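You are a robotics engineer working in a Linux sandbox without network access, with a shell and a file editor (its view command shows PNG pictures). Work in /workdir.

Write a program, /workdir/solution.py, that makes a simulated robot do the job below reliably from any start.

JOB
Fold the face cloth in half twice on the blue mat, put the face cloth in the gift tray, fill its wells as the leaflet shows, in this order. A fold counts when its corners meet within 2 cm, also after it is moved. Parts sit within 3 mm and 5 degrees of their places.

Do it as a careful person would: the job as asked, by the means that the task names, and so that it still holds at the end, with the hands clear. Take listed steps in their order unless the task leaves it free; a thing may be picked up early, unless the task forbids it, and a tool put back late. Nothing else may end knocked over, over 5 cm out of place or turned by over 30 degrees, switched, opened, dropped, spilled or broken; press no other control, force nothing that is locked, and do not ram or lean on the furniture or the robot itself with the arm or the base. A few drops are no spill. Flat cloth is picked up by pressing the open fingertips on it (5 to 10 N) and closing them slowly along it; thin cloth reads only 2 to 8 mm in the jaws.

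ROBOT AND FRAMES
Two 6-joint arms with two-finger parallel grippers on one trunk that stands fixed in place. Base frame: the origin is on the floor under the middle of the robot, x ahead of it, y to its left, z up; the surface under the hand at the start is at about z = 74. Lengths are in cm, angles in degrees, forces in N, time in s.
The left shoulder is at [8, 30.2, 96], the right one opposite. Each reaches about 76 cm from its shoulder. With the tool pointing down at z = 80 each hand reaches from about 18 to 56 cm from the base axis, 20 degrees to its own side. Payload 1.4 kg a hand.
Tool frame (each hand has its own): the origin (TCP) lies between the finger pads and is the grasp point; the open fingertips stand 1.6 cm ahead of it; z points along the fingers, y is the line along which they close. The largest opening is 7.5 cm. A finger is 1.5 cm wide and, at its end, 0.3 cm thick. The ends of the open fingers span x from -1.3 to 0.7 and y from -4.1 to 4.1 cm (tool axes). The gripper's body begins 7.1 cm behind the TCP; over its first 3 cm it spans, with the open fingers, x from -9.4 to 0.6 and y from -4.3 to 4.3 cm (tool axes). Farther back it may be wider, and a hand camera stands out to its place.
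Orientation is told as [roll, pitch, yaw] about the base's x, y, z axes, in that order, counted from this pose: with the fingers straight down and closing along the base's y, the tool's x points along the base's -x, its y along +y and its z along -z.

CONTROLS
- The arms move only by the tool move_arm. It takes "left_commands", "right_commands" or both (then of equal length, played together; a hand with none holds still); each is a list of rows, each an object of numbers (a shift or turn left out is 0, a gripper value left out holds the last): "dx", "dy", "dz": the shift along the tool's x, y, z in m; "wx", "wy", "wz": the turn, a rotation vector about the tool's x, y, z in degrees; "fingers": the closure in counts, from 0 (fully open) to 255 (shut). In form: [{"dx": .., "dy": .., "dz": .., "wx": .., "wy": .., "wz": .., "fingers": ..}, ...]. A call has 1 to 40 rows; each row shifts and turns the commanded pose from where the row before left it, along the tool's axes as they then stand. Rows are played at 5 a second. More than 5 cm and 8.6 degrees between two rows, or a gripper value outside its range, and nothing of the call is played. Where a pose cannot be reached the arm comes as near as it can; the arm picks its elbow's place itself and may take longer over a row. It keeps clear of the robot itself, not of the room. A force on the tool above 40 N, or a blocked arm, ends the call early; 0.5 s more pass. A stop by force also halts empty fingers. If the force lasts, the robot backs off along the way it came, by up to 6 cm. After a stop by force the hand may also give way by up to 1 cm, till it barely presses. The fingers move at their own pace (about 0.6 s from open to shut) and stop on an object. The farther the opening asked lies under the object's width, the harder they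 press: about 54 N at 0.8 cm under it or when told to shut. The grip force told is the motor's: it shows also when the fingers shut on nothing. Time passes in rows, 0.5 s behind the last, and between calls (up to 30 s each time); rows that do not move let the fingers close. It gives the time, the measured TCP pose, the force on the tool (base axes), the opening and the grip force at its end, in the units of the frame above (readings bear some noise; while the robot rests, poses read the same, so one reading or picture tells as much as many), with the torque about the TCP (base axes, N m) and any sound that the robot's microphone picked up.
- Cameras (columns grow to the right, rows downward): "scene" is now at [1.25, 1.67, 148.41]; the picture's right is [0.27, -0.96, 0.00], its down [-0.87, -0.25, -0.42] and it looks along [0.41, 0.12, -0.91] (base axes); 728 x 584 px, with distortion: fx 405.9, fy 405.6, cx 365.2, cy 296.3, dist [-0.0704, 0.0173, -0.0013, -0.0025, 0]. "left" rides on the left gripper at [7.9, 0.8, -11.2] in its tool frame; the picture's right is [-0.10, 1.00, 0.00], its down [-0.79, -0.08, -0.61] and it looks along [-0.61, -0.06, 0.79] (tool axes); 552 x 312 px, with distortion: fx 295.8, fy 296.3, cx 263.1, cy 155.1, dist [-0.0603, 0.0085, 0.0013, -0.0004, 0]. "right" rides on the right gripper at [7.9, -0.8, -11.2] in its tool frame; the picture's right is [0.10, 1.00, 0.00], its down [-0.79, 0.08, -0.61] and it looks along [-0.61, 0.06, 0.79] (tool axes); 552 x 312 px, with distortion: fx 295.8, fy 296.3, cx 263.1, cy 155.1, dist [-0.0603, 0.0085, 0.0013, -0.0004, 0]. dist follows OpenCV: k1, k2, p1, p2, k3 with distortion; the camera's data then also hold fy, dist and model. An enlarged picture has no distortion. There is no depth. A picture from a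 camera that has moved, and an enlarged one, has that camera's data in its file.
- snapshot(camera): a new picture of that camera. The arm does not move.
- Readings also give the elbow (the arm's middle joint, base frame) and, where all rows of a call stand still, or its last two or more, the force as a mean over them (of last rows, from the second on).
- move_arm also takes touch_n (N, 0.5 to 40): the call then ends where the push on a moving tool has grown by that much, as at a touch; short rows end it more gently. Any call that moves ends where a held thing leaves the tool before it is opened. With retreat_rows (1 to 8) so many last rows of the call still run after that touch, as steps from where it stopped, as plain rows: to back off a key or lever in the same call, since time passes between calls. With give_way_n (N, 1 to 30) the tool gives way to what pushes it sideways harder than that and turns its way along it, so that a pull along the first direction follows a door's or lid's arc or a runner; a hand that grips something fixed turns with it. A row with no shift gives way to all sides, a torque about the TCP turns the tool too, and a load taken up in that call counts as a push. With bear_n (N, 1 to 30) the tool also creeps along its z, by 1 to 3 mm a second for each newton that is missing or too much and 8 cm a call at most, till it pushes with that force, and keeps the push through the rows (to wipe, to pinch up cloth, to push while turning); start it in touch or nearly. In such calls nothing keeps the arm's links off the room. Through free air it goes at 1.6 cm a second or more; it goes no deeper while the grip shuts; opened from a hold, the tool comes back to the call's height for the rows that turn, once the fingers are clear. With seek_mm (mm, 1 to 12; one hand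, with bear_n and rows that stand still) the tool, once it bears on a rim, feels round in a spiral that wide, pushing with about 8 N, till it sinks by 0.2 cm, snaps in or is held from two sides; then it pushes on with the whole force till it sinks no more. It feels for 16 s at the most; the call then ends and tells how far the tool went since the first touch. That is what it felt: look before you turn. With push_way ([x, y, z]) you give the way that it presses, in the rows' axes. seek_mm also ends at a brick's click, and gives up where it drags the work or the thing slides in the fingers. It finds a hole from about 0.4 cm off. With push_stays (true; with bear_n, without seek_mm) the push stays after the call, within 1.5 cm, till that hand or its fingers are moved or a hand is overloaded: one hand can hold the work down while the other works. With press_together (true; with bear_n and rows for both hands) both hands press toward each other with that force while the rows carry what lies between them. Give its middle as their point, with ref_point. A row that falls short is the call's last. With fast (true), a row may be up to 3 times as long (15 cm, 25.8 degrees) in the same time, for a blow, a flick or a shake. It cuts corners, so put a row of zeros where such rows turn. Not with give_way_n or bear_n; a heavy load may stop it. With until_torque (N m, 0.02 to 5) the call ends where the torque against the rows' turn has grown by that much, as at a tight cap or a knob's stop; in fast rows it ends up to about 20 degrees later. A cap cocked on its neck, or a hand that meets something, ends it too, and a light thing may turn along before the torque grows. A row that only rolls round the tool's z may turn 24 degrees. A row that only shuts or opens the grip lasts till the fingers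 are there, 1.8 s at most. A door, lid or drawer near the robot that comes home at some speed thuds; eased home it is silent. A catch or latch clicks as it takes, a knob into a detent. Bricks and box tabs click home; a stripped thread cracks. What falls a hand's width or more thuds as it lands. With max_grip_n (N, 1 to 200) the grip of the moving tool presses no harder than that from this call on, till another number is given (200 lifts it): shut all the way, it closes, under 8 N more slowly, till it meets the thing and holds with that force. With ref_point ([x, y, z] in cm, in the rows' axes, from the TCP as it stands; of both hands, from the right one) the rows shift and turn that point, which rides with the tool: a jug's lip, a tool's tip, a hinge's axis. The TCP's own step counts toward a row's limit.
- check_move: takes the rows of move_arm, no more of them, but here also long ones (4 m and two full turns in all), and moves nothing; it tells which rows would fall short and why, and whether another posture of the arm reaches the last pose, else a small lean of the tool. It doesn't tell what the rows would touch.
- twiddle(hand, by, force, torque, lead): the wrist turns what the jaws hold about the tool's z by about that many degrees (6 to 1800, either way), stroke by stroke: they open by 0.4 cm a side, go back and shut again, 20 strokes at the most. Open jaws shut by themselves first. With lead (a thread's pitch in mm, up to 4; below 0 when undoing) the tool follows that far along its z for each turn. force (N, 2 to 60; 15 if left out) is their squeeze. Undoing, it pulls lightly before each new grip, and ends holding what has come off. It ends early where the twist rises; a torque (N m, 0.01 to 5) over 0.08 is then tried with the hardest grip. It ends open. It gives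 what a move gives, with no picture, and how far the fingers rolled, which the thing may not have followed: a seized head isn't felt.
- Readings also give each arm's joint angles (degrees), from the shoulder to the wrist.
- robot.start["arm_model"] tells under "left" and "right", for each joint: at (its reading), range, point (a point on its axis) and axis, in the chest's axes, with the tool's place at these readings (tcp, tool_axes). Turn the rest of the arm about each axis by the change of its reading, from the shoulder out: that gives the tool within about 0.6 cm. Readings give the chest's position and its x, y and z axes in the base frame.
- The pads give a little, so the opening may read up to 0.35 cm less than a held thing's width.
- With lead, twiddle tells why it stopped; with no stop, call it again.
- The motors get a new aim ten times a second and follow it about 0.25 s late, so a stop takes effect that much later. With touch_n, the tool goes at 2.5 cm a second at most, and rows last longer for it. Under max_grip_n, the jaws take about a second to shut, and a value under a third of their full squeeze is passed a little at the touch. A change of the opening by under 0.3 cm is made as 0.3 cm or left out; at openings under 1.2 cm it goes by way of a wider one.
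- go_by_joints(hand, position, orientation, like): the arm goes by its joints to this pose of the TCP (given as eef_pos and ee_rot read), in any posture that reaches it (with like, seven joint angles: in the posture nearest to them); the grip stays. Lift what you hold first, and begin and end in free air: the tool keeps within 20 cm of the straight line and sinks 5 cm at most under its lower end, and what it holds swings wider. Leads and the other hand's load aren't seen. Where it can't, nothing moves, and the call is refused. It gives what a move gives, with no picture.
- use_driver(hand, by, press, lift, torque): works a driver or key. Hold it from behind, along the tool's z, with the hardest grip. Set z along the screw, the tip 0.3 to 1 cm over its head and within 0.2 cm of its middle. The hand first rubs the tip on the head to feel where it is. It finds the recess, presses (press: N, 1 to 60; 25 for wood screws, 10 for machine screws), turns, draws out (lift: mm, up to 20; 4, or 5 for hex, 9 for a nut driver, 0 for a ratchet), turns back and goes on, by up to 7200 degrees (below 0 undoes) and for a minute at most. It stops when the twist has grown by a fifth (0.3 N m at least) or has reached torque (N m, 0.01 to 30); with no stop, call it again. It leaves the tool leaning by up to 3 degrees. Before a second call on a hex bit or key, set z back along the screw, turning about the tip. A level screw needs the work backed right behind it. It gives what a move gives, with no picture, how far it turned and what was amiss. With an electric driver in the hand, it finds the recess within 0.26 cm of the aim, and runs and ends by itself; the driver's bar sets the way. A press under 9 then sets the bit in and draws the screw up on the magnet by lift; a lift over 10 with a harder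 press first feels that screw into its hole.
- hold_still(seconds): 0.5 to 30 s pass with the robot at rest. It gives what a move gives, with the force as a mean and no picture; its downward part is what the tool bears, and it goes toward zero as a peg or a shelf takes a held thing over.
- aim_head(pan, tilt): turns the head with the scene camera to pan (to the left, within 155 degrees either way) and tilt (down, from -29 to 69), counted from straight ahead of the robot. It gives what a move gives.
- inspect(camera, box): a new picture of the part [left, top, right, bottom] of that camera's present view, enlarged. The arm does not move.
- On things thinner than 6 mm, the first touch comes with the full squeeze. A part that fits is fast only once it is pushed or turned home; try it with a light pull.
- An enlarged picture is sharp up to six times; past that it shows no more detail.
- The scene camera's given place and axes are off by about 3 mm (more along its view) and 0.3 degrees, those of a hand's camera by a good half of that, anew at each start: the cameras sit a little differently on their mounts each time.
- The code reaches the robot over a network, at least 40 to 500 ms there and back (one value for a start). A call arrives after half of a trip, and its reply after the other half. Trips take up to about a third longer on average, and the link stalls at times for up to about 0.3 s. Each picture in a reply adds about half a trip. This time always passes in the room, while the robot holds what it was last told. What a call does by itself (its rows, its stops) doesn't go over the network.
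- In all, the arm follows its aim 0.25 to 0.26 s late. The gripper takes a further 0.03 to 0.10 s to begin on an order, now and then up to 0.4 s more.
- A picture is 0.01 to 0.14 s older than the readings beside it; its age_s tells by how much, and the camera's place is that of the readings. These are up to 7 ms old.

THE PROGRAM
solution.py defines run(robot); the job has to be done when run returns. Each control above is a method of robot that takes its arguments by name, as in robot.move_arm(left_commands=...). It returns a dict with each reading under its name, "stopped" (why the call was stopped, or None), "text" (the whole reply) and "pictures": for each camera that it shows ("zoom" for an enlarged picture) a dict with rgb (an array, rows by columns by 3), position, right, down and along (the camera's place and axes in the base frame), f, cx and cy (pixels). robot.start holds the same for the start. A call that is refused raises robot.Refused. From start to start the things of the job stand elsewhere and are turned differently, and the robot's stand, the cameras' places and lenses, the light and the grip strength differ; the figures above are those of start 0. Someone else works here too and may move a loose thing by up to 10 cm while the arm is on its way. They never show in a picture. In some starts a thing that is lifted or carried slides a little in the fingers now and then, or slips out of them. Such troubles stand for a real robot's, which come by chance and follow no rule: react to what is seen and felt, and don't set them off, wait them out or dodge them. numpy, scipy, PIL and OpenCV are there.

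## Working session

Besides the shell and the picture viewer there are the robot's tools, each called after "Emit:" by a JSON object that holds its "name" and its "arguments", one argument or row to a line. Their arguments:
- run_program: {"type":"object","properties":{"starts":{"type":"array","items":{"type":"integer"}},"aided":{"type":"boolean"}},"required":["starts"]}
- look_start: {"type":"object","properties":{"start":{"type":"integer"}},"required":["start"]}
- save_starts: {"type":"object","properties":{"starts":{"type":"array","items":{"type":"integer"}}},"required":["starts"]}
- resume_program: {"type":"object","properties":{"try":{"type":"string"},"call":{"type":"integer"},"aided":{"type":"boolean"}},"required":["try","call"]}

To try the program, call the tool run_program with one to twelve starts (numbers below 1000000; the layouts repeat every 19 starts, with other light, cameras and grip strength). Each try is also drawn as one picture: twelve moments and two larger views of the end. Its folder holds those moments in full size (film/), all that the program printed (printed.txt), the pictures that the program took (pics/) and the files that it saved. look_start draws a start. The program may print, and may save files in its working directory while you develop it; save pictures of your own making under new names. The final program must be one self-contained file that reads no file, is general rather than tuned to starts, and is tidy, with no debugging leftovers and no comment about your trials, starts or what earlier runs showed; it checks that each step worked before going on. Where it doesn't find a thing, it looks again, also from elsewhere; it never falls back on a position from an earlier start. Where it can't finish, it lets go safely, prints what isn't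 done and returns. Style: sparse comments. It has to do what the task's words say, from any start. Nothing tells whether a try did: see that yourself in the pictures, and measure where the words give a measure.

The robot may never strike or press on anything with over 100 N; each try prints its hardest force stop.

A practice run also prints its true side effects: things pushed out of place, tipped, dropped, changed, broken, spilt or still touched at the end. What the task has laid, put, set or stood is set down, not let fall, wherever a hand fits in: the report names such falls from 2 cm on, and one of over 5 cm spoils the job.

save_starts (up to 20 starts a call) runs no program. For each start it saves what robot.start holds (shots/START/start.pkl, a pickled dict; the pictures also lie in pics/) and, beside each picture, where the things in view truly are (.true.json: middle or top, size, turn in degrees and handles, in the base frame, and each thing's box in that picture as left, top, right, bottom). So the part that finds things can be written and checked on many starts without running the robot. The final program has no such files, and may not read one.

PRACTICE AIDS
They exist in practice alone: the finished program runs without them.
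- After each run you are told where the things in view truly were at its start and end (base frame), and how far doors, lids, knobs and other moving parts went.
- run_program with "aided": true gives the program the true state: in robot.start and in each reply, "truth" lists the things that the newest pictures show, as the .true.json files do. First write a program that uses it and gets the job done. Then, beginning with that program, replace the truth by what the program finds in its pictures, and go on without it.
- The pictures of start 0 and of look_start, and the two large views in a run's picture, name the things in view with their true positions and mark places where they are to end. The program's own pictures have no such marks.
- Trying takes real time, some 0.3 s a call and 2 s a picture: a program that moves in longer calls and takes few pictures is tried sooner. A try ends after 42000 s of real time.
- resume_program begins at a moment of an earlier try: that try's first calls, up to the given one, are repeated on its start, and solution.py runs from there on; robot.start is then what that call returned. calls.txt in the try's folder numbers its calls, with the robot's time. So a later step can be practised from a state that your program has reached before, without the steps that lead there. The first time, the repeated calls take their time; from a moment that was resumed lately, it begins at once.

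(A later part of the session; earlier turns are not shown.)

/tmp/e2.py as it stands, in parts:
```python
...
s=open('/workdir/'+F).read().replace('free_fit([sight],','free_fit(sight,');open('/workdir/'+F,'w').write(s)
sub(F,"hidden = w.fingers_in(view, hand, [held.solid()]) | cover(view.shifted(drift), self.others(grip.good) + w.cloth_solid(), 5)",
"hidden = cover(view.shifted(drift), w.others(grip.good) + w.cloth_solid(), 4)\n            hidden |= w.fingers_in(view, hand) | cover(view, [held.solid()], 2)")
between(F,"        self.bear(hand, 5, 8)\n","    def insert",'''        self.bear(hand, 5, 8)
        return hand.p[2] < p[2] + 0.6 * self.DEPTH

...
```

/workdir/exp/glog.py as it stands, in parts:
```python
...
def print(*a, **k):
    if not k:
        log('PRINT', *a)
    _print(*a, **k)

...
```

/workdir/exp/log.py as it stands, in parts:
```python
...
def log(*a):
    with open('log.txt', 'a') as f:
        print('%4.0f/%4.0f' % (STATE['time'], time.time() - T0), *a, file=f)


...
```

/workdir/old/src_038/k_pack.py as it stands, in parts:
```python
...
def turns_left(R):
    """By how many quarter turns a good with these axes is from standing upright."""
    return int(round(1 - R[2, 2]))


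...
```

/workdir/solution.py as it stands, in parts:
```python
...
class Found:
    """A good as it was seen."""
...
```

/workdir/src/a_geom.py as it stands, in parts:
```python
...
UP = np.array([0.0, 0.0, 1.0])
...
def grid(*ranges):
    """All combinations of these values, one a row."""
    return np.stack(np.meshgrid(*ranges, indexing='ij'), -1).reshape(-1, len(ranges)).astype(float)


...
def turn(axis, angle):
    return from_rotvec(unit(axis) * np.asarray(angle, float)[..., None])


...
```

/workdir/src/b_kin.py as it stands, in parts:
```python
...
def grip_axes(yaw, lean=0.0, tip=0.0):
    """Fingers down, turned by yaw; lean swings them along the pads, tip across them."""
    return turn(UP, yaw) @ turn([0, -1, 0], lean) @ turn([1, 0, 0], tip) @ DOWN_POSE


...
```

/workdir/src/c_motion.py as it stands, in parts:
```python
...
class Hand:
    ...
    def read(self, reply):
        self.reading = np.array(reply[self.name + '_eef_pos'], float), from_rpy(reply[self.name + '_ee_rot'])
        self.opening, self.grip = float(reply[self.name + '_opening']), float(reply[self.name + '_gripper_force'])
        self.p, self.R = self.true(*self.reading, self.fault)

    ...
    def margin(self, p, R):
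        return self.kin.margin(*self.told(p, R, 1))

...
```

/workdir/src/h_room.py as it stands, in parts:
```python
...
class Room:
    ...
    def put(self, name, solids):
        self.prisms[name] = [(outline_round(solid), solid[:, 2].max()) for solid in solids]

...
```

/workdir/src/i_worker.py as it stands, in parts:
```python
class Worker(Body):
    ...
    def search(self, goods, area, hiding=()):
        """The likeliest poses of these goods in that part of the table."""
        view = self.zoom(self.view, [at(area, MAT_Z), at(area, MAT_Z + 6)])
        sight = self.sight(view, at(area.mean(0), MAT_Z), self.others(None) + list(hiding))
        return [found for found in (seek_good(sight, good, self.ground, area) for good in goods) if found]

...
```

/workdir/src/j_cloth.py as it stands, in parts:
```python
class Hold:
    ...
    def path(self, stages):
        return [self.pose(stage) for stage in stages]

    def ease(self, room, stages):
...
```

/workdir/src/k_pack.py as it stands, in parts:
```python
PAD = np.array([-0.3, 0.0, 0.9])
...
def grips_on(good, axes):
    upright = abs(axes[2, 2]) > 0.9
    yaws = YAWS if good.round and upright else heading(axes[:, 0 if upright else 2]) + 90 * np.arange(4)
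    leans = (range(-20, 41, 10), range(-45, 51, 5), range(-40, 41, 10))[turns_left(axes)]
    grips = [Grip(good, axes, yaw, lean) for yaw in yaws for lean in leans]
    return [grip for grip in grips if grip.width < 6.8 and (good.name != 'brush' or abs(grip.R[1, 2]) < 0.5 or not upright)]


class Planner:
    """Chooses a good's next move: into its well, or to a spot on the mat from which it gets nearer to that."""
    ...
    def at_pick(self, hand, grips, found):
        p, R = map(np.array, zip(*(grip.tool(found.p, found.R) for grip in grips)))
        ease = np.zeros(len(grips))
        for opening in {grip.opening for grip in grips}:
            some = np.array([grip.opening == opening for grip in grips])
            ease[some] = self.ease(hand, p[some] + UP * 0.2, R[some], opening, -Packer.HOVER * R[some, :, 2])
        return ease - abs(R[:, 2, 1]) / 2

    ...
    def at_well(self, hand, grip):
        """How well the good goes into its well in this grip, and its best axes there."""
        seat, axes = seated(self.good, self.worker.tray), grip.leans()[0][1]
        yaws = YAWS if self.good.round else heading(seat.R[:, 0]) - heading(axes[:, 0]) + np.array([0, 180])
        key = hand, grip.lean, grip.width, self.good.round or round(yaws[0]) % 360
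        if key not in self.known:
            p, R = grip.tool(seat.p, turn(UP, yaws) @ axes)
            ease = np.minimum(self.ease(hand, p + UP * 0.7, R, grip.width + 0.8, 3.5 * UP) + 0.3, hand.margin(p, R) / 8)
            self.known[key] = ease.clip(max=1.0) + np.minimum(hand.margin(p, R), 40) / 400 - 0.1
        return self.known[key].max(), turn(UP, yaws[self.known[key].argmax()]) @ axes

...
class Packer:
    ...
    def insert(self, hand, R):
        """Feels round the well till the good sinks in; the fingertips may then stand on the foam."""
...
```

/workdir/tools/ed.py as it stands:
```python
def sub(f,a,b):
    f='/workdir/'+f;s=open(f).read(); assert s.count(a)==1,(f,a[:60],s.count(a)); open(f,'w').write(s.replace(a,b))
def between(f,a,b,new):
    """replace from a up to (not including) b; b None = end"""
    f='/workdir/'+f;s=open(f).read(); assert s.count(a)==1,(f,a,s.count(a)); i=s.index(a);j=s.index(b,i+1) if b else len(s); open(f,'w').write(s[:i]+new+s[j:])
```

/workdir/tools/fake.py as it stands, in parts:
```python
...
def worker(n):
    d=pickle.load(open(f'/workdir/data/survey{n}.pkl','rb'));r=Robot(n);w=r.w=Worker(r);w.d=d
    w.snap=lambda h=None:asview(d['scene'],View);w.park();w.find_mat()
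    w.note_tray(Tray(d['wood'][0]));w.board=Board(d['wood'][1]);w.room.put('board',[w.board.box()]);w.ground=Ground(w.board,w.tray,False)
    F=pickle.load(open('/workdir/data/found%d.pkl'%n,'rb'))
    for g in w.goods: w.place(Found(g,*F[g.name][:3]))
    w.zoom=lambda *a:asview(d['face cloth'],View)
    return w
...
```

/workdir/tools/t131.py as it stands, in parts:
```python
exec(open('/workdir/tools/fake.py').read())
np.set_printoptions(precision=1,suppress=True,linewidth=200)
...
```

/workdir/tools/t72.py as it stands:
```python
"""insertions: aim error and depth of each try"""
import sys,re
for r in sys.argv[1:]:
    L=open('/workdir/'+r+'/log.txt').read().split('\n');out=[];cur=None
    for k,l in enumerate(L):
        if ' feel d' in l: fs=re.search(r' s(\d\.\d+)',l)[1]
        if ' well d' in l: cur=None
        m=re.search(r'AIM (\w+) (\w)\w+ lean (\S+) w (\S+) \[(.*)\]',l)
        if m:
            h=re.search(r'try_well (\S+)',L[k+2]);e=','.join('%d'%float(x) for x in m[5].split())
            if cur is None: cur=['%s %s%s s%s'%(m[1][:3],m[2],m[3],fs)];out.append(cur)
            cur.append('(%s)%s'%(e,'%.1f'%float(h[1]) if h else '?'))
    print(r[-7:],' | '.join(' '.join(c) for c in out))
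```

View /workdir/runs/046_start440/film.png

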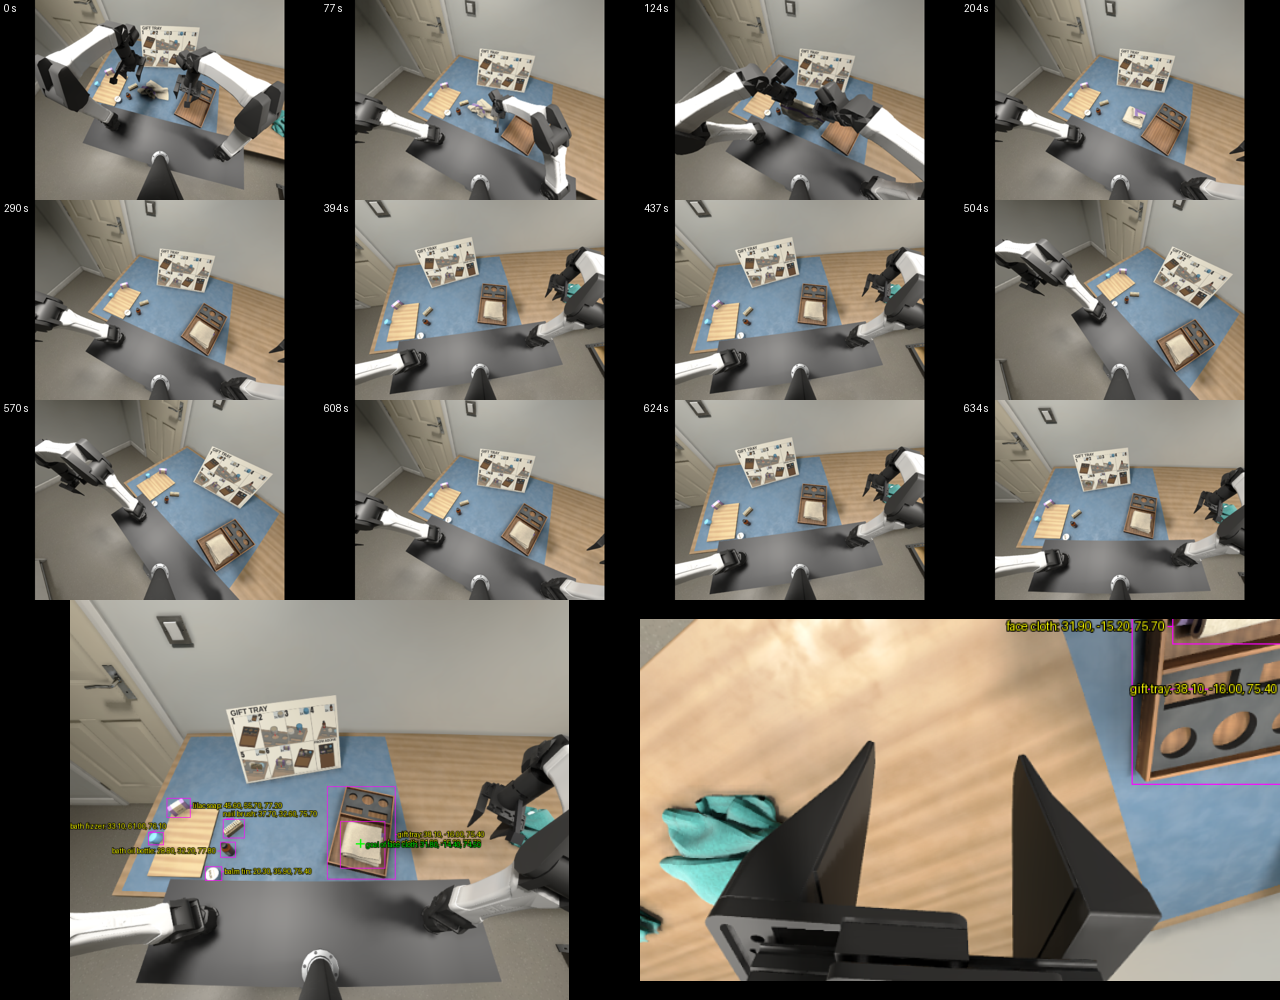

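```bash
cd /workdir; cat src/h_room.py src/b_kin.py; cat tools/fake.py | head -70; sed -n 1,60p src/f_goods.py
```

```text
FINGERTIP = np.array([-0.1, 0.0, 1.6])
STAND = at(rectangle((20, 42), (-3.5, 0)), 89.5)
CAMERA = np.array([7.9, 0.0, -11.2])
# Along a finger: z, the least and the greatest x, and the thickness.
FINGER = np.array([[-7.2, -9.0, 0.7, 2.6], [-4.3, -7.0, 0.7, 2.6], [-1.2, -2.6, 0.5, 0.8], [1.65, -0.6, 0.35, 0.35]])


def finger_solids(opening):
    """The two fingers and the gripper's body in tool axes, each as the corners of a convex solid."""
    finger = np.vstack([grid((low, high), (opening / 2, opening / 2 + thick), [z]) for z, low, high, thick in FINGER])
    return [finger, finger * [1, -1, 1], grid((-9.4, 0.8), (-4.4, 4.4), (-6.3, -8.0))]


def finger_points(opening):
    levels = np.array([1.65, 0.8, 0, -1.2, -2.3, -3.3, -4.3, -5.7, -7.2])
    slices = zip(levels, *(np.interp(levels, FINGER[:, 0], FINGER[:, k]) for k in (1, 2, 3)))
    finger = np.vstack([grid(np.linspace(low, high, 2 + int((high - low) / 1.6)), (opening / 2, opening / 2 + thick), [z])
                        for z, low, high, thick in slices])
    return np.vstack([finger, finger * [1, -1, 1]])


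def hand_balls():
    """The rest of the hand as rows of x, y, z and radius."""
    body = grid(np.linspace(-8.2, -0.6, 5), np.linspace(-3.1, 3.1, 4), [-8.3], [1.6])
    return np.vstack([body, [[-4.4, 0, -12.5, 5.0], [-4.4, 0, -16.6, 4.5], [4.0, 0, -12.5, 2.0], [8.0, 0, -11.8, 2.4]]])


def outline_round(points):
    flat = np.asarray(points, np.float32)[:, :2].copy()
    return cv2.approxPolyDP(cv2.convexHull(flat), 0.08, True)[:, 0].astype(float)


class Room:
    """What stands on and round the table, as upright prisms."""
    BALLS = hand_balls()

    def __init__(self):
        self.prisms = {}
        self.put('stand', [STAND])

    def put(self, name, solids):
        self.prisms[name] = [(outline_round(solid), solid[:, 2].max()) for solid in solids]

    def gap(self, points, radii=0.0, but=(), far=4.0):
        """How far, up to far, each set of points or balls is from the nearest thing."""
        gaps, radii = np.full(points.shape[:-1], far), np.broadcast_to(radii, points.shape[:-1])
        for name, prisms in self.prisms.items():
            for outline, top in prisms if name not in but else ():
                reach = (radii + far)[..., None]
                near = ((points < at(outline.max(0), top) + reach) & (points > at(outline.min(0), 0) - reach)).all(-1)
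                apart = np.maximum(outside_by(outline, points[near]), points[near][:, 2] - top) - radii[near]
                gaps[near] = np.minimum(gaps[near], apart)
        return gaps.min(-1)

    def clearance(self, hand, p, R, opening, but=(), load=None):
        """The gap between the arm, with the tool at each of these poses, and the things."""
        def placed(points):
            return points @ R.swapaxes(-1, -2) + p[..., None, :]
        _, _, elbow, knuckle, _, _ = hand.kin.chain(p, R)[1]
        arm = np.stack([knuckle, 0.75 * knuckle + 0.25 * elbow, 0.5 * (knuckle + elbow)], -2)
        balls = np.concatenate([placed(self.BALLS[:, :3]), arm], -2)
        radii = np.r_[self.BALLS[:, 3], 5.0, 4.5, 4.5]
        fingers = finger_points(opening)
        gaps = [self.gap(balls, radii, but) - 0.4, self.gap(placed(fingers), 0.0, but),
                (balls[..., 2] - radii).min(-1) - MAT_Z - 0.4, placed(fingers[fingers[:, 2] < -3])[..., 2].min(-1) - MAT_Z]
        return np.min(gaps + ([] if load is None else [self.gap(placed(load), 0.0, but), placed(load)[..., 2].min(-1) - MAT_Z]), 0)

    def ease(self, hand, p, R, opening, but=(), load=None):
        """The lesser of that gap and the room left in the joints, at six degrees to the cm."""
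        ease = np.atleast_1d(hand.margin(p, R) / 6)
        p, R, fit = p.reshape(-1, 3), R.reshape(-1, 3, 3), ease.reshape(-1)
        reached = np.nonzero(fit > 0)[0]
        for some in np.array_split(reached, 1 + len(reached) // 500) if len(reached) else ():
            fit[some] = np.minimum(fit[some], self.clearance(hand, p[some], R[some], opening, but, load))
        return fit.reshape(ease.shape)


class Kinematics:
    """Closed-form joint angles of one arm, with the link sizes taken from the robot's arm model."""

    def __init__(self, model, chest):
        pts = np.array(model['point'], float) + chest
        axes = np.array(model['axis'], float)
        q = np.array(model['at'], float)
        tcp = np.array(model['tcp'], float) + chest
        tool = np.array(model['tool_axes'], float).T
        self.limits = np.array(model['range'], float)[[0, 1, 3, 4, 5, 6]]
        self.sign = np.sign(axes[0][2])
        self.base = at(pts[0], pts[1][2])
        self.offset = dist(pts[1], self.base)
        self.upper, self.fore = dist(pts[1], pts[3]), dist(pts[3], pts[4])
        fore = pts[4] - pts[3]
        self.crook = q[1] + q[3] - np.degrees(np.arctan2(fore @ way(self.sign * q[0]), fore[2]))
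        wrist = pts[5] + axes[5] * ((pts[6] - pts[5]) @ axes[5])
        self.link = dist(wrist, pts[4])
        self.wrist = tool.T @ (wrist - tcp)

    def chain(self, p, R):
        """Each joint's angle, point and axis, for one pose of the tool or many."""
        def ray(angle):
            return out * np.sin(angle)[..., None] + UP * np.cos(angle)[..., None]
        wrist, z = p + R @ self.wrist, R[..., 2]
        az = heading(wrist - self.base)
        out, side = way(az), way(az + 90)
        pitch = np.arctan2(dot(z, out), z[..., 2]) % (2 * np.pi)
        shoulder, knuckle = self.base + self.offset * out, wrist - self.link * ray(pitch)
        span = knuckle - shoulder
        bend = np.arccos(np.clip((dot(span, span) - self.upper ** 2 - self.fore ** 2) / (2 * self.upper * self.fore), -1, 1))
        lift = np.arctan2(dot(span, out), span[..., 2]) - np.arctan2(np.sin(bend), self.upper / self.fore + np.cos(bend))
        across = unit(side - z * dot(side, z)[..., None])
        roll = np.arctan2(dot(np.cross(across, R[..., 1]), z), dot(across, R[..., 1]))
        angles = np.degrees(np.stack([self.sign * np.radians(az), lift, bend, pitch - lift - bend,
                                      -self.sign * np.arcsin(np.clip(dot(z, side), -1, 1)), self.sign * roll], -1))
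        points = [self.base, shoulder, shoulder + self.upper * ray(lift), knuckle, wrist, wrist]
        return angles + [0, 0, self.crook, -self.crook, 90, 0], points, [UP, side, side, side, np.cross(across, z), z]

    def margin(self, p, R):
        """How far, in degrees, the nearest joint is from its end; below zero when out of reach."""
        q, points, _ = self.chain(p, R)
        room = np.minimum(q - self.limits[:, 0], self.limits[:, 1] - q).min(-1)
        return np.minimum(room, 6.0 * (self.upper + self.fore - 0.6 - dist(points[1], points[3])))

    def within_reach(self, p, R):
        """The nearest pose that leaves the joints a little room."""
        x = np.zeros(6)
        for _ in range(6):
            tries = x + 0.05 * np.eye(7)[:, 1:]
            room = self.margin(p + tries[:, :3], from_rotvec(4 * tries[:, 3:]) @ R)
            if room[0] > 1.5:
                break
            slope = (room[1:] - room[0]) / 0.05
            x += slope * (1.6 - room[0]) / (slope @ slope + 1)
        return p + x[:3], from_rotvec(4 * x[3:]) @ R

    def polar(self, p, R):
        az = heading(p - self.base)
        z = turn(UP, -az) @ R[:, 2]
        swing = unit(np.cross(-UP, z)) * np.degrees(np.arccos(np.clip(-z[2], -1, 1)))
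        twist = heading(from_rotvec(-swing) @ turn(UP, -az) @ -R[:, 0])
        return np.array([az, dist(p[:2], self.base[:2]), p[2], twist, *swing[:2]])

    def pose(self, polar):
        az, r, z, twist = np.moveaxis(np.asarray(polar, float)[..., :4], -1, 0)
        swing = from_rotvec(at(np.asarray(polar)[..., 4:], 0))
        return at(self.base + way(az) * r[..., None], z), turn(UP, az) @ swing @ turn(UP, twist) @ DOWN_POSE

    def arc(self, start, goal, count, bulge=0.0):
        """Poses on a swing round the arm's base, on which no joint passes its end; it may bulge outward."""
        polar = np.linspace(self.polar(*start), self.polar(*goal), count + 1)
        polar[:, 1] += bulge * np.sin(np.linspace(0, np.pi, count + 1)).clip(max=0.8) / 0.8
        return self.pose(polar[1:])


def grip_axes(yaw, lean=0.0, tip=0.0):
    """Fingers down, turned by yaw; lean swings them along the pads, tip across them."""
    return turn(UP, yaw) @ turn([0, -1, 0], lean) @ turn([1, 0, 0], tip) @ DOWN_POSE


def tipped(yaw, lean, toward, tip):
    """As grip_axes, with the fingers swung by tip toward that heading."""
    return turn(way(toward - 90), tip) @ grip_axes(yaw, lean)
"""Offline stand-in: a Worker filled from a saved survey, with no robot behind it."""
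import sys; sys.path.insert(0,'/workdir/tools')
exec(open('/workdir/tools/t9.py').read().split("if __name__")[0])
load('b_kin','c_motion','g_clothsee','h_room','i_worker','j_cloth','k_pack')
class Robot:
    class Refused(Exception): pass
    def __init__(s,n): s.start=pickle.load(open(f'/workdir/shots/{n}/start.pkl','rb'));s.rows=0;s.calls=0
    def aim_head(s,**k): pass
    def move_arm(s,left_commands=None,right_commands=None,**k):
        s.calls+=1;s.rows+=len(left_commands or right_commands);out={'stopped':None}
        for r in (left_commands or [])+(right_commands or []):
            assert np.linalg.norm([r.get(k,0) for k in('dx','dy','dz')])<.05 and np.linalg.norm([r.get(k,0) for k in('wx','wy','wz')])<8.6,r
        for h in s.w.hands: out.update({h.name+'_eef_pos':h.order[0],h.name+'_ee_rot':to_rpy(h.order[1]),h.name+'_gripper_force':20,h.name+'_opening':max(h.width,.4)})
        return out
def worker(n):
    d=pickle.load(open(f'/workdir/data/survey{n}.pkl','rb'));r=Robot(n);w=r.w=Worker(r);w.d=d
    w.snap=lambda h=None:asview(d['scene'],View);w.park();w.find_mat()
    w.note_tray(Tray(d['wood'][0]));w.board=Board(d['wood'][1]);w.room.put('board',[w.board.box()]);w.ground=Ground(w.board,w.tray,False)
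    F=pickle.load(open('/workdir/data/found%d.pkl'%n,'rb'))
    for g in w.goods: w.place(Found(g,*F[g.name][:3]))
    w.zoom=lambda *a:asview(d['face cloth'],View)
    return w
def states(run):
    out={}
    with open(f'/workdir/runs/{run}/state.pkl','rb') as f:
        while True:
            try: out.update(pickle.load(f))
            except EOFError: return out
def hand_view(run,path):
    """a run's hand picture with its calibrated camera, and the hand"""
    name='left' if 'left' in path else 'right';start=Robot(0).start;h=Hand(name,start);v0=View(start['pictures'][name]);p,R=h.reading
    mount=R.T@(v0.pos-p),R.T@v0.R;v=View(pic(path));R=v.R@mount[1].T;p=v.pos-R@mount[0]
    h.fault=np.array(next(iter(states(run).values()))[0][name=='right']);v.pos,v.R=h.camera(mount,(p,R),h.fault);h.p,h.R=h.true(p,R,h.fault)
    return v,h
def run_mat(run):
    v=View(pic(timed_pics(run)[0][1]));return mat_colour(v,cover(v,[at(rectangle((18,35),(42,20)),MAT_Z)]))


COARSE, FINE = (0.35, 0.3), (0.2, 0.15, 0.12, 0.1, 0.08, 0.06, 0.06, 0.05)


class Good:
    """A thing to be packed: its edges and the colours of its skin, about its middle, with z up."""

    def __init__(self, name, size, handle, cue, rests, word_height=0.0):
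        self.name, self.size, self.handle, self.cue, self.word_height = name, np.array(size, float), handle, cue, word_height
        self.round = size[0] == size[1]
        self.rests = [from_rotvec(r) for r in rests]
        self.edges, self.skin = [], []

    def rim(self, radius, z, below, above):
        """A ring between two faces, each given by the slope of its normal."""
        for a in np.linspace(0, 360, int(14 * radius), endpoint=False):
            normals = [way(a) * np.cos(np.radians(s)) + UP * np.sin(np.radians(s)) for s in (below, above)]
            self.edges.append((way(a) * radius + UP * z, way(a + 90), *normals, np.zeros(3)))

    def barrel(self, radius, low, high, colours):
        for a in range(0, 360, 15):
            for z in np.linspace(low, high, int((high - low) / 0.6) + 2)[1:-1]:
                self.edges.append((way(a) * radius + UP * z, UP, way(a - 7.5), way(a + 7.5), np.ones(3)))
                if a % 30 == 0:
                    self.skin.append((way(a) * radius + UP * z, way(a), colours))

    def cone(self, foot, top, low, high):
        """A shallow cone with a flat top; only its outline shows."""
        def normal(a):
            return unit(way(a) * (high - low) + UP * (foot - top))
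        for a in range(0, 360, 12):
            self.edges.append((way(a) * top + UP * high, way(a + 90), normal(a), UP, np.ones(3)))
            for share in (0.3, 0.7):
                slope = way(a) * (top - foot) + UP * (high - low)
                self.edges.append((way(a) * foot + UP * low + share * slope, unit(slope), normal(a - 6), normal(a + 6), np.ones(3)))

    def disc(self, radius, z, colours):
        for p in np.vstack([circle(0.8 * radius, n=12), circle(0.4 * radius, n=6)]):
            self.skin.append((at(p, z), UP * np.sign(z), colours))

    def line(self, a, b, one, other):
        a, b = np.array(a, float), np.array(b, float)
        n = int(dist(a, b) / 0.5)
        self.edges += [(a + (b - a) * (i + 0.5) / n, unit(b - a), one, other, np.zeros(3)) for i in range(n)]

    def block(self, half, lift, colours):
        axes, half = np.eye(3), np.array(half, float)
        for i in range(3):
            u, v, w = (axes[(i + k) % 3] for k in range(3))
            for s in (-1, 1):
                for t in (-1, 1):
                    mid = (s * v + t * w) * half + UP * lift
                    self.line(mid - u * (half - 0.2), mid + u * (half - 0.2), s * v, t * w)
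                for a in np.linspace(-1, 1, int(half @ v / 0.45) + 1):
                    for b in np.linspace(-1, 1, int(half @ w / 0.45) + 1):
                        p = s * u * half + (a * v + b * w) * (half - 0.4) + UP * lift
                        self.skin.append((p, s * u, colours(p, s * u)))

    def done(self):
```

```bash
cd /workdir; cat > tools/t134.py <<'E'
"""where can a good be picked in an empty room"""
exec(open('/workdir/tools/fake.py').read())
w=worker(3)
for k in list(w.room.prisms):
    if k not in('stand',): w.room.put(k,[])
for name in sys.argv[1:]:
    g=[g for g in w.goods if g.name==name][0];pl=Planner(w,g)
    print(name,'x ->',*['%4d'%x for x in range(14,34,2)])
    for y in range(-36,66,6):
        row=[]
        for x in range(14,34,2):
            best=[]
            for yaw in ([0] if g.round else (0,45,90,135)):
                R=turn(UP,yaw);f=Found(g,np.array([x,y,74+g.size[2]/2]),R)
                best.append(max(pl.at_pick(h,grips_on(g,R),f).max() for h in w.hands))
            row.append(min(best))
        print('%8d'%y,*['%4.1f'%v for v in row])
E
python3 tools/t134.py tin brush
```

```text
tin x ->   14   16   18   20   22   24   26   28   30   32
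     -36 -0.6 -0.5 -1.0 -1.1  0.9  1.0  1.0  1.0  1.0  1.0
     -30 -0.4 -0.9 -0.4 -0.4  0.9  1.0  1.0  1.0  1.0  1.0
     -24 -0.4 -0.5 -0.1 -0.8  0.9  1.0  1.0  1.0  1.0  1.0
     -18 -0.4 -0.2 -0.2 -0.2  1.0  1.0  1.0  1.0  1.0  1.0
     -12 -0.1 -0.6 -0.2  0.3  1.0  1.0  1.0  1.0  1.0  1.0
      -6 -0.7 -0.3 -0.8 -0.1  1.0  1.0  1.0  1.0  1.0  1.0
       0 -0.4 -0.5 -0.4 -0.1  0.9  1.0  1.0  1.0  1.0  1.0
       6 -0.7 -0.2 -0.8 -0.1  1.0  1.0  1.0  1.0  1.0  1.0
      12 -0.1 -0.6 -0.2  0.3  1.0  1.0  1.0  1.0  1.0  1.0
      18 -0.4 -0.2 -0.2 -0.2  1.0  1.0  1.0  1.0  1.0  1.0
      24 -0.4 -0.5 -0.1 -0.8  0.9  1.0  1.0  1.0  1.0  1.0
      30 -0.4 -0.9 -0.4 -0.4  0.9  1.0  1.0  1.0  1.0  1.0
      36 -0.6 -0.5 -0.9 -1.1  0.9  1.0  1.0  1.0  1.0  1.0
      42 -1.0 -1.1 -0.9 -0.2  1.0  1.0  1.0  1.0  1.0  1.0
      48  1.0  1.0  1.0  1.0  1.0  1.0  1.0  1.0  1.0  1.0
      54  1.0  1.0  1.0  1.0  1.0  1.0  1.0  1.0  1.0  1.0
      60  1.0  1.0  1.0  1.0  1.0  1.0  1.0  1.0  1.0  1.0
brush x ->   14   16   18   20   22   24   26   28   30   32
     -36 -3.4 -3.2 -2.4 -1.6 -0.8  1.0  1.0  1.0  1.0  1.0
     -30 -3.1 -2.6 -3.8 -1.6 -0.8  1.0  1.0  1.0  1.0  1.0
     -24 -1.7 -2.0 -2.3 -1.6 -0.8  1.0  1.0  1.0  1.0  1.0
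     -18 -2.8 -2.3 -1.2 -1.3 -0.8  1.0  1.0  1.0  1.0  1.0
     -12 -3.2 -2.2 -1.3 -1.7 -0.8  1.0  1.0  1.0  1.0  1.0
      -6 -5.7 -4.7 -3.9 -1.9 -0.5  1.0  1.0  1.0  1.0  1.0
       0 -6.9 -5.6 -3.9 -1.9 -0.8  1.0  1.0  1.0  1.0  1.0
       6 -5.7 -4.7 -3.9 -1.9 -0.5  1.0  1.0  1.0  1.0  1.0
      12 -3.2 -2.2 -1.3 -1.7 -0.8  1.0  1.0  1.0  1.0  1.0
      18 -2.8 -2.3 -1.2 -1.3 -0.8  1.0  1.0  1.0  1.0  1.0
      24 -1.8 -2.1 -2.3 -1.6 -0.8  1.0  1.0  1.0  1.0  1.0
      30 -3.3 -2.6 -3.8 -1.6 -0.8  1.0  1.0  1.0  1.0  1.0
      36 -3.4 -3.2 -2.4 -1.6 -0.8  1.0  1.0  1.0  1.0  1.0
      42 -2.3 -2.3 -1.3 -1.3 -0.8  1.0  1.0  1.0  1.0  1.0
      48 -0.3 -0.3 -0.3  0.7  0.8  1.0  1.0  1.0  1.0  1.0
      54  1.0  1.0  1.0  1.0  1.0  1.0  1.0  1.0  1.0  1.0
      60  1.0  1.0  1.0  1.0  1.0  1.0  1.0  1.0  1.0  1.0
```

```bash
cd /workdir; cat > tools/t135.py <<'E'
"""near the stand: best pick with any lean and tip"""
exec(open('/workdir/tools/fake.py').read())
w=worker(3)
for k in list(w.room.prisms):
    if k not in('stand',): w.room.put(k,[])
g=[g for g in w.goods if g.name=='tin'][0];pl=Planner(w,g)
for tips in ([0],[-10,0,10],[-20,-10,0,10,20]):
  x=grid(np.arange(0,360,10),np.arange(-45,46,5),tips);R=grip_axes(*x.T)
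  print('tips',tips)
  for y in range(6,48,6):
    row=[]
    for X in (16,18,19,20,21):
        p=np.array([X,y,75.4+g.handle+.2])-R@PAD
        e=pl.ease(w.left,p,R,6.4,-6*R[:,:,2])-abs(x[:,1])/1000-abs(x[:,2])/500;b=e.argmax()
        row.append('%4.1f (%4d %3d %3d)'%(e[b],*x[b]))
    print(y,*row)
E
python3 tools/t135.py; grep -n "handle" src/f_goods.py | head; sed -n 60,135p src/f_goods.py
```

```text
tips [0]
6 -0.2 (  60   0   0)  0.5 (   0 -40   0)  1.0 (   0 -40   0)  1.0 (   0 -35   0)  1.0 (  40 -30   0)
12 -0.2 ( 170   0   0)  0.5 (   0 -40   0)  1.0 (   0 -40   0)  1.0 (   0 -35   0)  1.0 (  40 -30   0)
18 -0.7 ( 170  -5   0)  0.5 (   0 -40   0)  1.0 (   0 -40   0)  1.0 (   0 -35   0)  1.0 (  40 -30   0)
24 -0.4 ( 200   5   0)  0.5 (   0 -40   0)  1.0 (   0 -40   0)  1.0 (   0 -35   0)  1.0 (  40 -30   0)
30 -0.3 ( 140   0   0)  0.5 (   0 -40   0)  1.0 (   0 -40   0)  1.0 (   0 -35   0)  1.0 (  40 -30   0)
36 -0.6 ( 170   0   0)  0.5 (   0 -40   0)  1.0 (   0 -40   0)  1.0 (   0 -35   0)  1.0 (  40 -30   0)
42  0.1 (  70 -45   0)  1.0 (  10 -45   0)  1.0 (   0 -40   0)  1.0 (   0 -35   0)  1.0 (  40 -30   0)
tips [-10, 0, 10]
6 -0.2 (  60   0   0)  0.5 (   0 -40   0)  1.0 (   0 -40   0)  1.0 (   0 -35   0)  1.0 (  40 -30   0)
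12 -0.2 ( 170   0   0)  0.5 (   0 -40   0)  1.0 (   0 -40   0)  1.0 (   0 -35   0)  1.0 (  40 -30   0)
18 -0.4 ( 170   0 -10)  0.5 (   0 -40   0)  1.0 (   0 -40   0)  1.0 (   0 -35   0)  1.0 (  40 -30   0)
24 -0.1 (  70  15 -10)  0.5 (   0 -40   0)  1.0 (   0 -40   0)  1.0 (   0 -35   0)  1.0 (  40 -30   0)
30 -0.1 ( 140   5  10)  0.5 (   0 -40   0)  1.0 (   0 -40   0)  1.0 (   0 -35   0)  1.0 (  40 -30   0)
36 -0.1 ( 290  15  10)  0.5 (   0 -40   0)  1.0 (   0 -40   0)  1.0 (   0 -35   0)  1.0 (  40 -30   0)
42  0.6 (  40 -45 -10)  1.0 (  10 -45   0)  1.0 (   0 -40   0)  1.0 (   0 -35   0)  1.0 ( 330   0 -10)
tips [-20, -10, 0, 10, 20]
6 -0.2 (  60   0   0)  0.5 (   0 -40   0)  1.0 (   0 -40   0)  1.0 (   0 -35   0)  1.0 (  40 -30   0)
12 -0.2 ( 170   0   0)  0.5 (   0 -40   0)  1.0 (   0 -40   0)  1.0 (   0 -35   0)  1.0 (  40 -30   0)
18 -0.1 (  80  10  20)  0.5 (   0 -40   0)  1.0 (   0 -40   0)  1.0 (   0 -35   0)  1.0 (  40 -30   0)
24 -0.1 (  70  15 -10)  0.5 (   0 -40   0)  1.0 (   0 -40   0)  1.0 (   0 -35   0)  1.0 (  40 -30   0)
30 -0.1 ( 140   5  10)  0.5 (   0 -40   0)  1.0 (   0 -40   0)  1.0 (   0 -35   0)  1.0 (  40 -30   0)
36 -0.1 ( 290  15  10)  0.5 (   0 -40   0)  1.0 (   0 -40   0)  1.0 (   0 -35   0)  1.0 (  40 -30   0)
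42  0.8 (  30 -35 -20)  1.0 (  10 -45   0)  1.0 (   0 -40   0)  1.0 (   0 -35   0)  1.0 ( 330   0 -10)
9:    def __init__(self, name, size, handle, cue, rests, word_height=0.0):
10:        self.name, self.size, self.handle, self.cue, self.word_height = name, np.array(size, float), handle, cue, word_height
    def done(self):
        self.points, self.tangents, self.one, self.other, smooth = np.array(self.edges, np.float32).swapaxes(0, 1)
        self.smooth = smooth[:, 0] > 0
        self.spots, self.normals = (np.array([s[k] for s in self.skin], np.float32) for k in (0, 1))
        self.paints = {c: np.array([s[2] == c for s in self.skin]) for c in {s[2] for s in self.skin} if c}
        self.hull = np.vstack([self.points[~self.smooth], self.spots])
        self.corners = self.hull[np.unique((self.hull @ grid(*[(-1, -0.4, 0, 0.4, 1)] * 3).T).argmax(0))]
        return self

    def extent(self, direction):
        """Its size along one of its own axes, or across a round one."""
        return self.size[np.argmax(np.abs(direction))]

    def odds(self, rest):
        """What counts against its lying this way up; the brush's bare back looks like much else."""
        return 0.06 * (rest[2, 2] < 0.9) + 0.15 * (rest[2, 2] < -0.9 and self.name == 'brush')

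    def levelled(self, R):
        """The nearest axes with which it lies still on a level top."""
        up = R[:, np.argmax(abs(R[2]))]
        if self.round:
            up = R[:, 2] if abs(R[2, 2]) > 0.7 else unit(UP - R[:, 2] * R[2, 2])
        up = up * np.sign(up[2])
        return turn(np.cross(up, UP), np.degrees(np.arccos(min(up[2], 1)))) @ R


def make_goods():
    """The goods, in the leaflet's order."""
    upright, on_side, over = (0, 0, 0), (90, 0, 0), (180, 0, 0)
    tin = Good('tin', (4.6, 4.6, 2.8), 0.85, 'white cream', (upright, on_side, over))
    tin.rim(2.21, 1.37, 0, 90), tin.rim(2.18, -1.37, -90, 0)
    tin.barrel(2.21, -1.4, 1.4, ''), tin.disc(2.1, 1.4, 'white cream'), tin.disc(2.1, -1.4, '')

    fizzer = Good('fizzer', (3.8, 3.8, 3.2), 0.65, 'cyan', (upright, on_side, over))
    fizzer.rim(1.86, 1.08, 0, 60), fizzer.rim(1.86, -1.5, -90, 0), fizzer.cone(1.8, 1.0, 1.15, 1.6)
    fizzer.barrel(1.9, -1.6, 1.2, 'cyan'), fizzer.disc(1.5, 1.5, 'cyan white'), fizzer.disc(1.7, -1.6, 'cyan white')

    bottle = Good('bottle', (3.2, 3.2, 7.6), 0.0, 'amber', (upright, on_side))
    bottle.rim(1.56, -3.75, -90, 0), bottle.rim(1.56, 1.12, 0, 25), bottle.rim(0.96, 3.77, 0, 90), bottle.rim(0.96, 2.28, 0, 0)
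    bottle.barrel(1.57, -3.8, 1.2, 'amber cream'), bottle.barrel(0.94, 2.3, 3.8, 'black')
    bottle.disc(0.95, 3.8, 'black'), bottle.disc(1.5, -3.8, 'amber')
    bottle.skin += [(way(a) * 1.45 + UP * z, way(a) + 0.4 * UP, 'amber') for a in range(0, 360, 20) for z in (0.8, 1.3)]

    soap = Good('soap', (6.4, 2.4, 4.6), 0.8, 'purple', (upright, on_side, (0, 90, 0)), word_height=-0.5)
    soap.block((3.2, 1.18, 2.28), 0, lambda p, n: 'cream white' if abs(p[0]) < 1.7 else 'purple')
    for x in (-1.77, 1.77):
        for s in (-1, 1):
            soap.line((x, s * 1.2, -2.2), (x, s * 1.2, 2.2), [0, s, 0], [0, s, 0])
            soap.line((x, -1.1, s * 2.3), (x, 1.1, s * 2.3), s * UP, s * UP)

    brush = Good('brush', (7.2, 2.6, 3.5), 0.3, 'bristles', (upright, on_side, over))
    brush.block((3.58, 1.28, 1.08), -0.6, lambda p, n: '' if n[2] > 0 else 'brown wood')
    brush.skin += [((0.745 * i, 0.72 * j, 1.75), UP, 'tips') for i in range(-4, 5) for j in (-1, 0, 1)]
    brush.skin += [((0.75 * i, 0.6 * j, 1.2), unit([0, j, 0.3]), 'bristles') for i in range(-4, 5) for j in (-1, 1)]
    return [g.done() for g in (tin, fizzer, bottle, brush, soap)]


class Sight:
    """A picture made ready for matching the goods; nothing shows below the floor."""

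    def __init__(self, view, mat, near, hidden=None, floor=0.0, faint=0.035, sharpest=22.0):
        scale = view.f[0] / dist(view.pos, near)
        self.view = view.scaled(min(1.0, sharpest / scale))
        self.scale = min(scale, sharpest)
        self.open = np.ones((self.view.h, self.view.w), np.float32)
        if hidden is not None:
            self.open -= cv2.resize(hidden, (self.view.w, self.view.h), interpolation=cv2.INTER_NEAREST)
        self.open[[0, -1]] = self.open[:, [0, -1]] = 0
        self.floor = floor
        self.maps = colour_shares(self.view, mat)
        light = cv2.GaussianBlur(np.log(self.view.rgb.astype(np.float32) + 25), (0, 0), 0.9)
        gy, gx = np.gradient(light, axis=(0, 1))
        power = (gx * gx + gy * gy).sum(-1) + faint ** 2
        self.maps['slant'] = np.dstack([(gx * gx - gy * gy).sum(-1) / power, 2 * (gx * gy).sum(-1) / power])
        grey = self.maps['grey'] = light.mean(-1)
        spots = self.soften(grey, 0.1) - self.soften(grey, 0.35)
```

```bash
cd /workdir; cat > tools/t136.py <<'E'
"""moves by the other person: good's place at PLAN and at the first pick picture"""
import glob,re,numpy as np
for f in sorted(glob.glob('/workdir/data/r0*/log.txt')):
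    last=None
    for l in open(f):
        m=re.search(r'PLAN (\w+) .*? s[\d.]+ \[([-\d. ]+)\]',l)
        if m: last=m[1],np.array(m[2].split(),float);continue
        if last and ' pick d' in l:
            m=re.search(r' s[-\d.]+ \[([-\d. ]+)\]',l)
            if m:
                p=np.array(m[1].split(),float)
                if np.linalg.norm(p-last[1])>1.5: print(f[14:22],last[0],last[1],p,'%.1f'%np.linalg.norm(p-last[1]));last=None
E
python3 tools/t136.py
```

```text
r026_60/ fizzer [33.1 61.  76.1] [38.  63.9 75.6] 5.7
r026_62/ fizzer [32.3 12.3 75.6] [22.9  9.3 75.6] 9.9
r029_90/ fizzer [32.   8.8 75.6] [32.3  3.8 75.6] 5.0
r029_99/ fizzer [40.6 51.4 76.5] [35.1 48.6 76.5] 6.2
r038_279 tin [32.4  8.5 75.4] [40.3  8.7 75.4] 7.9
r039_298 soap [15.5 55.6 75.2] [16.4 52.7 75.2] 3.0
r046_438 tin [29.3 50.2 76.3] [26.2 53.6 76.3] 4.6
r046_440 tin [24.7 39.6 76. ] [20.3 35.9 75.4] 5.8
r046_445 fizzer [20.2 55.8 76.2] [17.3 61.4 75.6] 6.3
r046_446 fizzer [18.1 61.1 76.1] [16.5 53.6 75.6] 7.7
r046_447 fizzer [34.6 20.9 75.6] [29.2 25.6 75.6] 7.2
r046_448 brush [44.8 32.7 75.7] [43.5 27.2 75.7] 5.7
```

```bash
cd /workdir; python3 - <<'E'
import sys; sys.path.insert(0,'tools')
from ed import *
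f='src/k_pack.py'
sub(f,"leans = (range(-20, 41, 10), range(-45, 51, 5), range(-40, 41, 10))[turns_left(axes)]","leans = range(-45, 51, 5) if turns_left(axes) == 1 else range(-40, 41, 10)")
sub(f,"np.minimum(hand.margin(p, R), 40) / 400 - 0.1","np.minimum(hand.margin(p, R), 40) / 400 - 0.1 - (grip.lean < -20)")
E
grep -h "== end" data/r046_*/log.txt | cut -c10-95; python3 tools/t72.py 046 2>&1 | tail -70
```

```text
 == end tin [1 0] fizzer [1 1] bottle [2 0] brush [0 0] soap [2 1] [[43.6,-16.9,77.7],
 == end tin [1 0] fizzer [ 0 -2] bottle [0 0] brush [ 1 -1] soap [ 1 -1] [[22.4,-20.2,
 == end tin [-2  1] fizzer [0 1] bottle [-1  2] brush [0 1] soap [0 1] [[33.3,-4.6,76.
 == end tin [20.3 35.9 75.4] t0 y-156.0 fizzer [33.1 61.  76.1] t20 y176.0 bottle [28.
 == end tin [ 0 -3] fizzer [-2 -1] bottle [ 0 -1] brush [-1 -1] soap [-1  0] [[23.0,-2
 == end tin [0 0] fizzer [-2  1] bottle [0 1] brush [0 1] soap [1 1] [[25.9,-13.3,77.5
 == end tin [ 0 -1] fizzer [0 0] bottle [1 0] brush [0 0] soap [1 0] [[22.9,-22.6,75.9
 == end tin [ 0 -2] fizzer [-1  1] bottle [1 1] brush [-1 -1] soap [ 1 -1] [[23.4,-22.
 == end tin [1 1] fizzer [0 2] bottle [1 1] brush [0 1] soap [1 1] [[25.5,-27.9,76.6],
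 == end tin [0 0] fizzer [ 1 -1] bottle [1 0] brush [1 0] soap [0 1] [[25.8,7.9,76.7],
 == end tin [2 0] fizzer [0 1] bottle [0 2] brush [0 0] soap [1 0] [[32.4,-4.1,76.5],[
 == end tin [ 2 -1] fizzer [-2 -1] bottle [ 2 -1] brush [ 1 -1] soap [1 0] [[32.3,-22.
Traceback (most recent call last):
  File "/workdir/tools/t72.py", line 4, in <module>
    L=open('/workdir/'+r+'/log.txt').read().split('\n');out=[];cur=None
      ~~~~^^^^^^^^^^^^^^^^^^^^^^^^^^
FileNotFoundError: [Errno 2] No such file or directory: '/workdir/046/log.txt'
```

```bash
cd /workdir; python3 tools/t72.py data/r046_4* 2>&1 | cut -c1-200 | tail -70
```

```text
046_437 tin l40 s1.01 (-2,0)0.0 | fiz r20 s1.18 (0,0)-0.1 | bot l30 s0.84 (0,1)-0.0 | bru r10 s0.98 (-1,1)0.1 | soa l30 s1.07 (-2,1)-0.1
046_438 tin l30 s0.86 (0,3)-0.1 | fiz l40 s0.80 (0,-1)0.3 | bot l20 s1.04 (-5,1)-0.2 | bru r10 s1.03 (0,-1)0.3 | soa l20 s0.56 (0,1)1.6 (-1,1)1.6 (1,1)1.6 (-1,5)2.6 (0,3)1.9 (-1,1)1.5 (1,-1)1.6 (1,0)1
046_439 tin l10 s1.06 (0,2)0.1 | fiz l20 s1.06 (-1,3)0.1 | bot l10 s1.10 (0,1)0.2 | bru l10 s0.75 (-2,0)0.1 | soa l30 s1.05 (-2,0)0.0
046_440 
046_441 tin l40 s0.89 (-1,-2)-0.1 | fiz r10 s1.18 (-1,0)0.0 | bot l30 s0.82 (0,-2)-0.1 | bru r10 s1.06 (-1,0)0.3 | soa l30 s0.96 (-3,-1)0.0
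046_442 tin l30 s0.70 (-1,1)0.1 | fiz r10 s1.12 (0,1)0.1 | bot l30 s0.73 (-1,0)-0.1 | bru l40 s0.49 (-1,-1)0.3 | soa l20 s0.94 (-2,2)0.0
046_443 tin r10 s0.87 (0,-1)-0.0 | fiz r10 s1.19 (-1,-1)0.3 | bot r40 s0.67 (1,0)-0.0 | bru r10 s0.83 (0,0)0.3 | soa l40 s0.63 (-1,1)-0.1
046_444 tin l40 s0.76 (-1,0)-0.1 | fiz r10 s1.13 (0,0)0.0 | bot l30 s0.77 (0,0)-0.1 | bru r30 s1.11 (-2,0)0.2 | soa l30 s0.96 (-2,2)1.0 (-5,0)0.9 (-1,2)1.0 (-4,3)1.0 (-5,0)1.0 (-8,0)1.0 (0,2)1.0 (-1,2
046_445 tin r40 s0.75 (-1,0)0.6 | fiz r10 s1.16 (1,3)0.2 | bot l40 s0.76 (0,2)-0.1 | bru r10 s1.12 (1,0)0.2 | soa r10 s1.19 (2,-1)0.1
046_446 tin l20 s1.02 (-2,0)-0.3 | fiz l30 s0.79 (-2,-1)0.2 | bot l20 s0.93 (-1,1)-0.2 | bru l10 s0.80 (-1,0)0.0 | soa l10 s1.00 (-1,1)0.9 (-1,0)0.0
046_447 tin l40 s1.06 (-2,1)-0.2 | fiz r30 s0.90 (-3,1)0.5 | bot l40 s0.39 (1,0)1.5 (0,0)1.5 (4,0)1.6 (3,0)1.5 (1,-1)1.4 (-2,0)1.4 (5,-1)1.6 (3,0)1.9 (0,0)2.0 (-2,0)2.1 (-2,0)2.2 (0,1)1.9 (-1,-2)1.3 |
046_448 tin l40 s1.02 (-1,0)-0.1 | fiz r10 s1.24 (0,0)0.3 | bot l30 s0.80 (2,1)-0.0 | bru l40 s0.71 (4,-2)1.1 (2,0)1.1 (4,1)1.1 (1,2)1.2 (2,-1)1.1 (-2,0)0.4 | soa l20 s1.01 (-3,-1)-0.2
```

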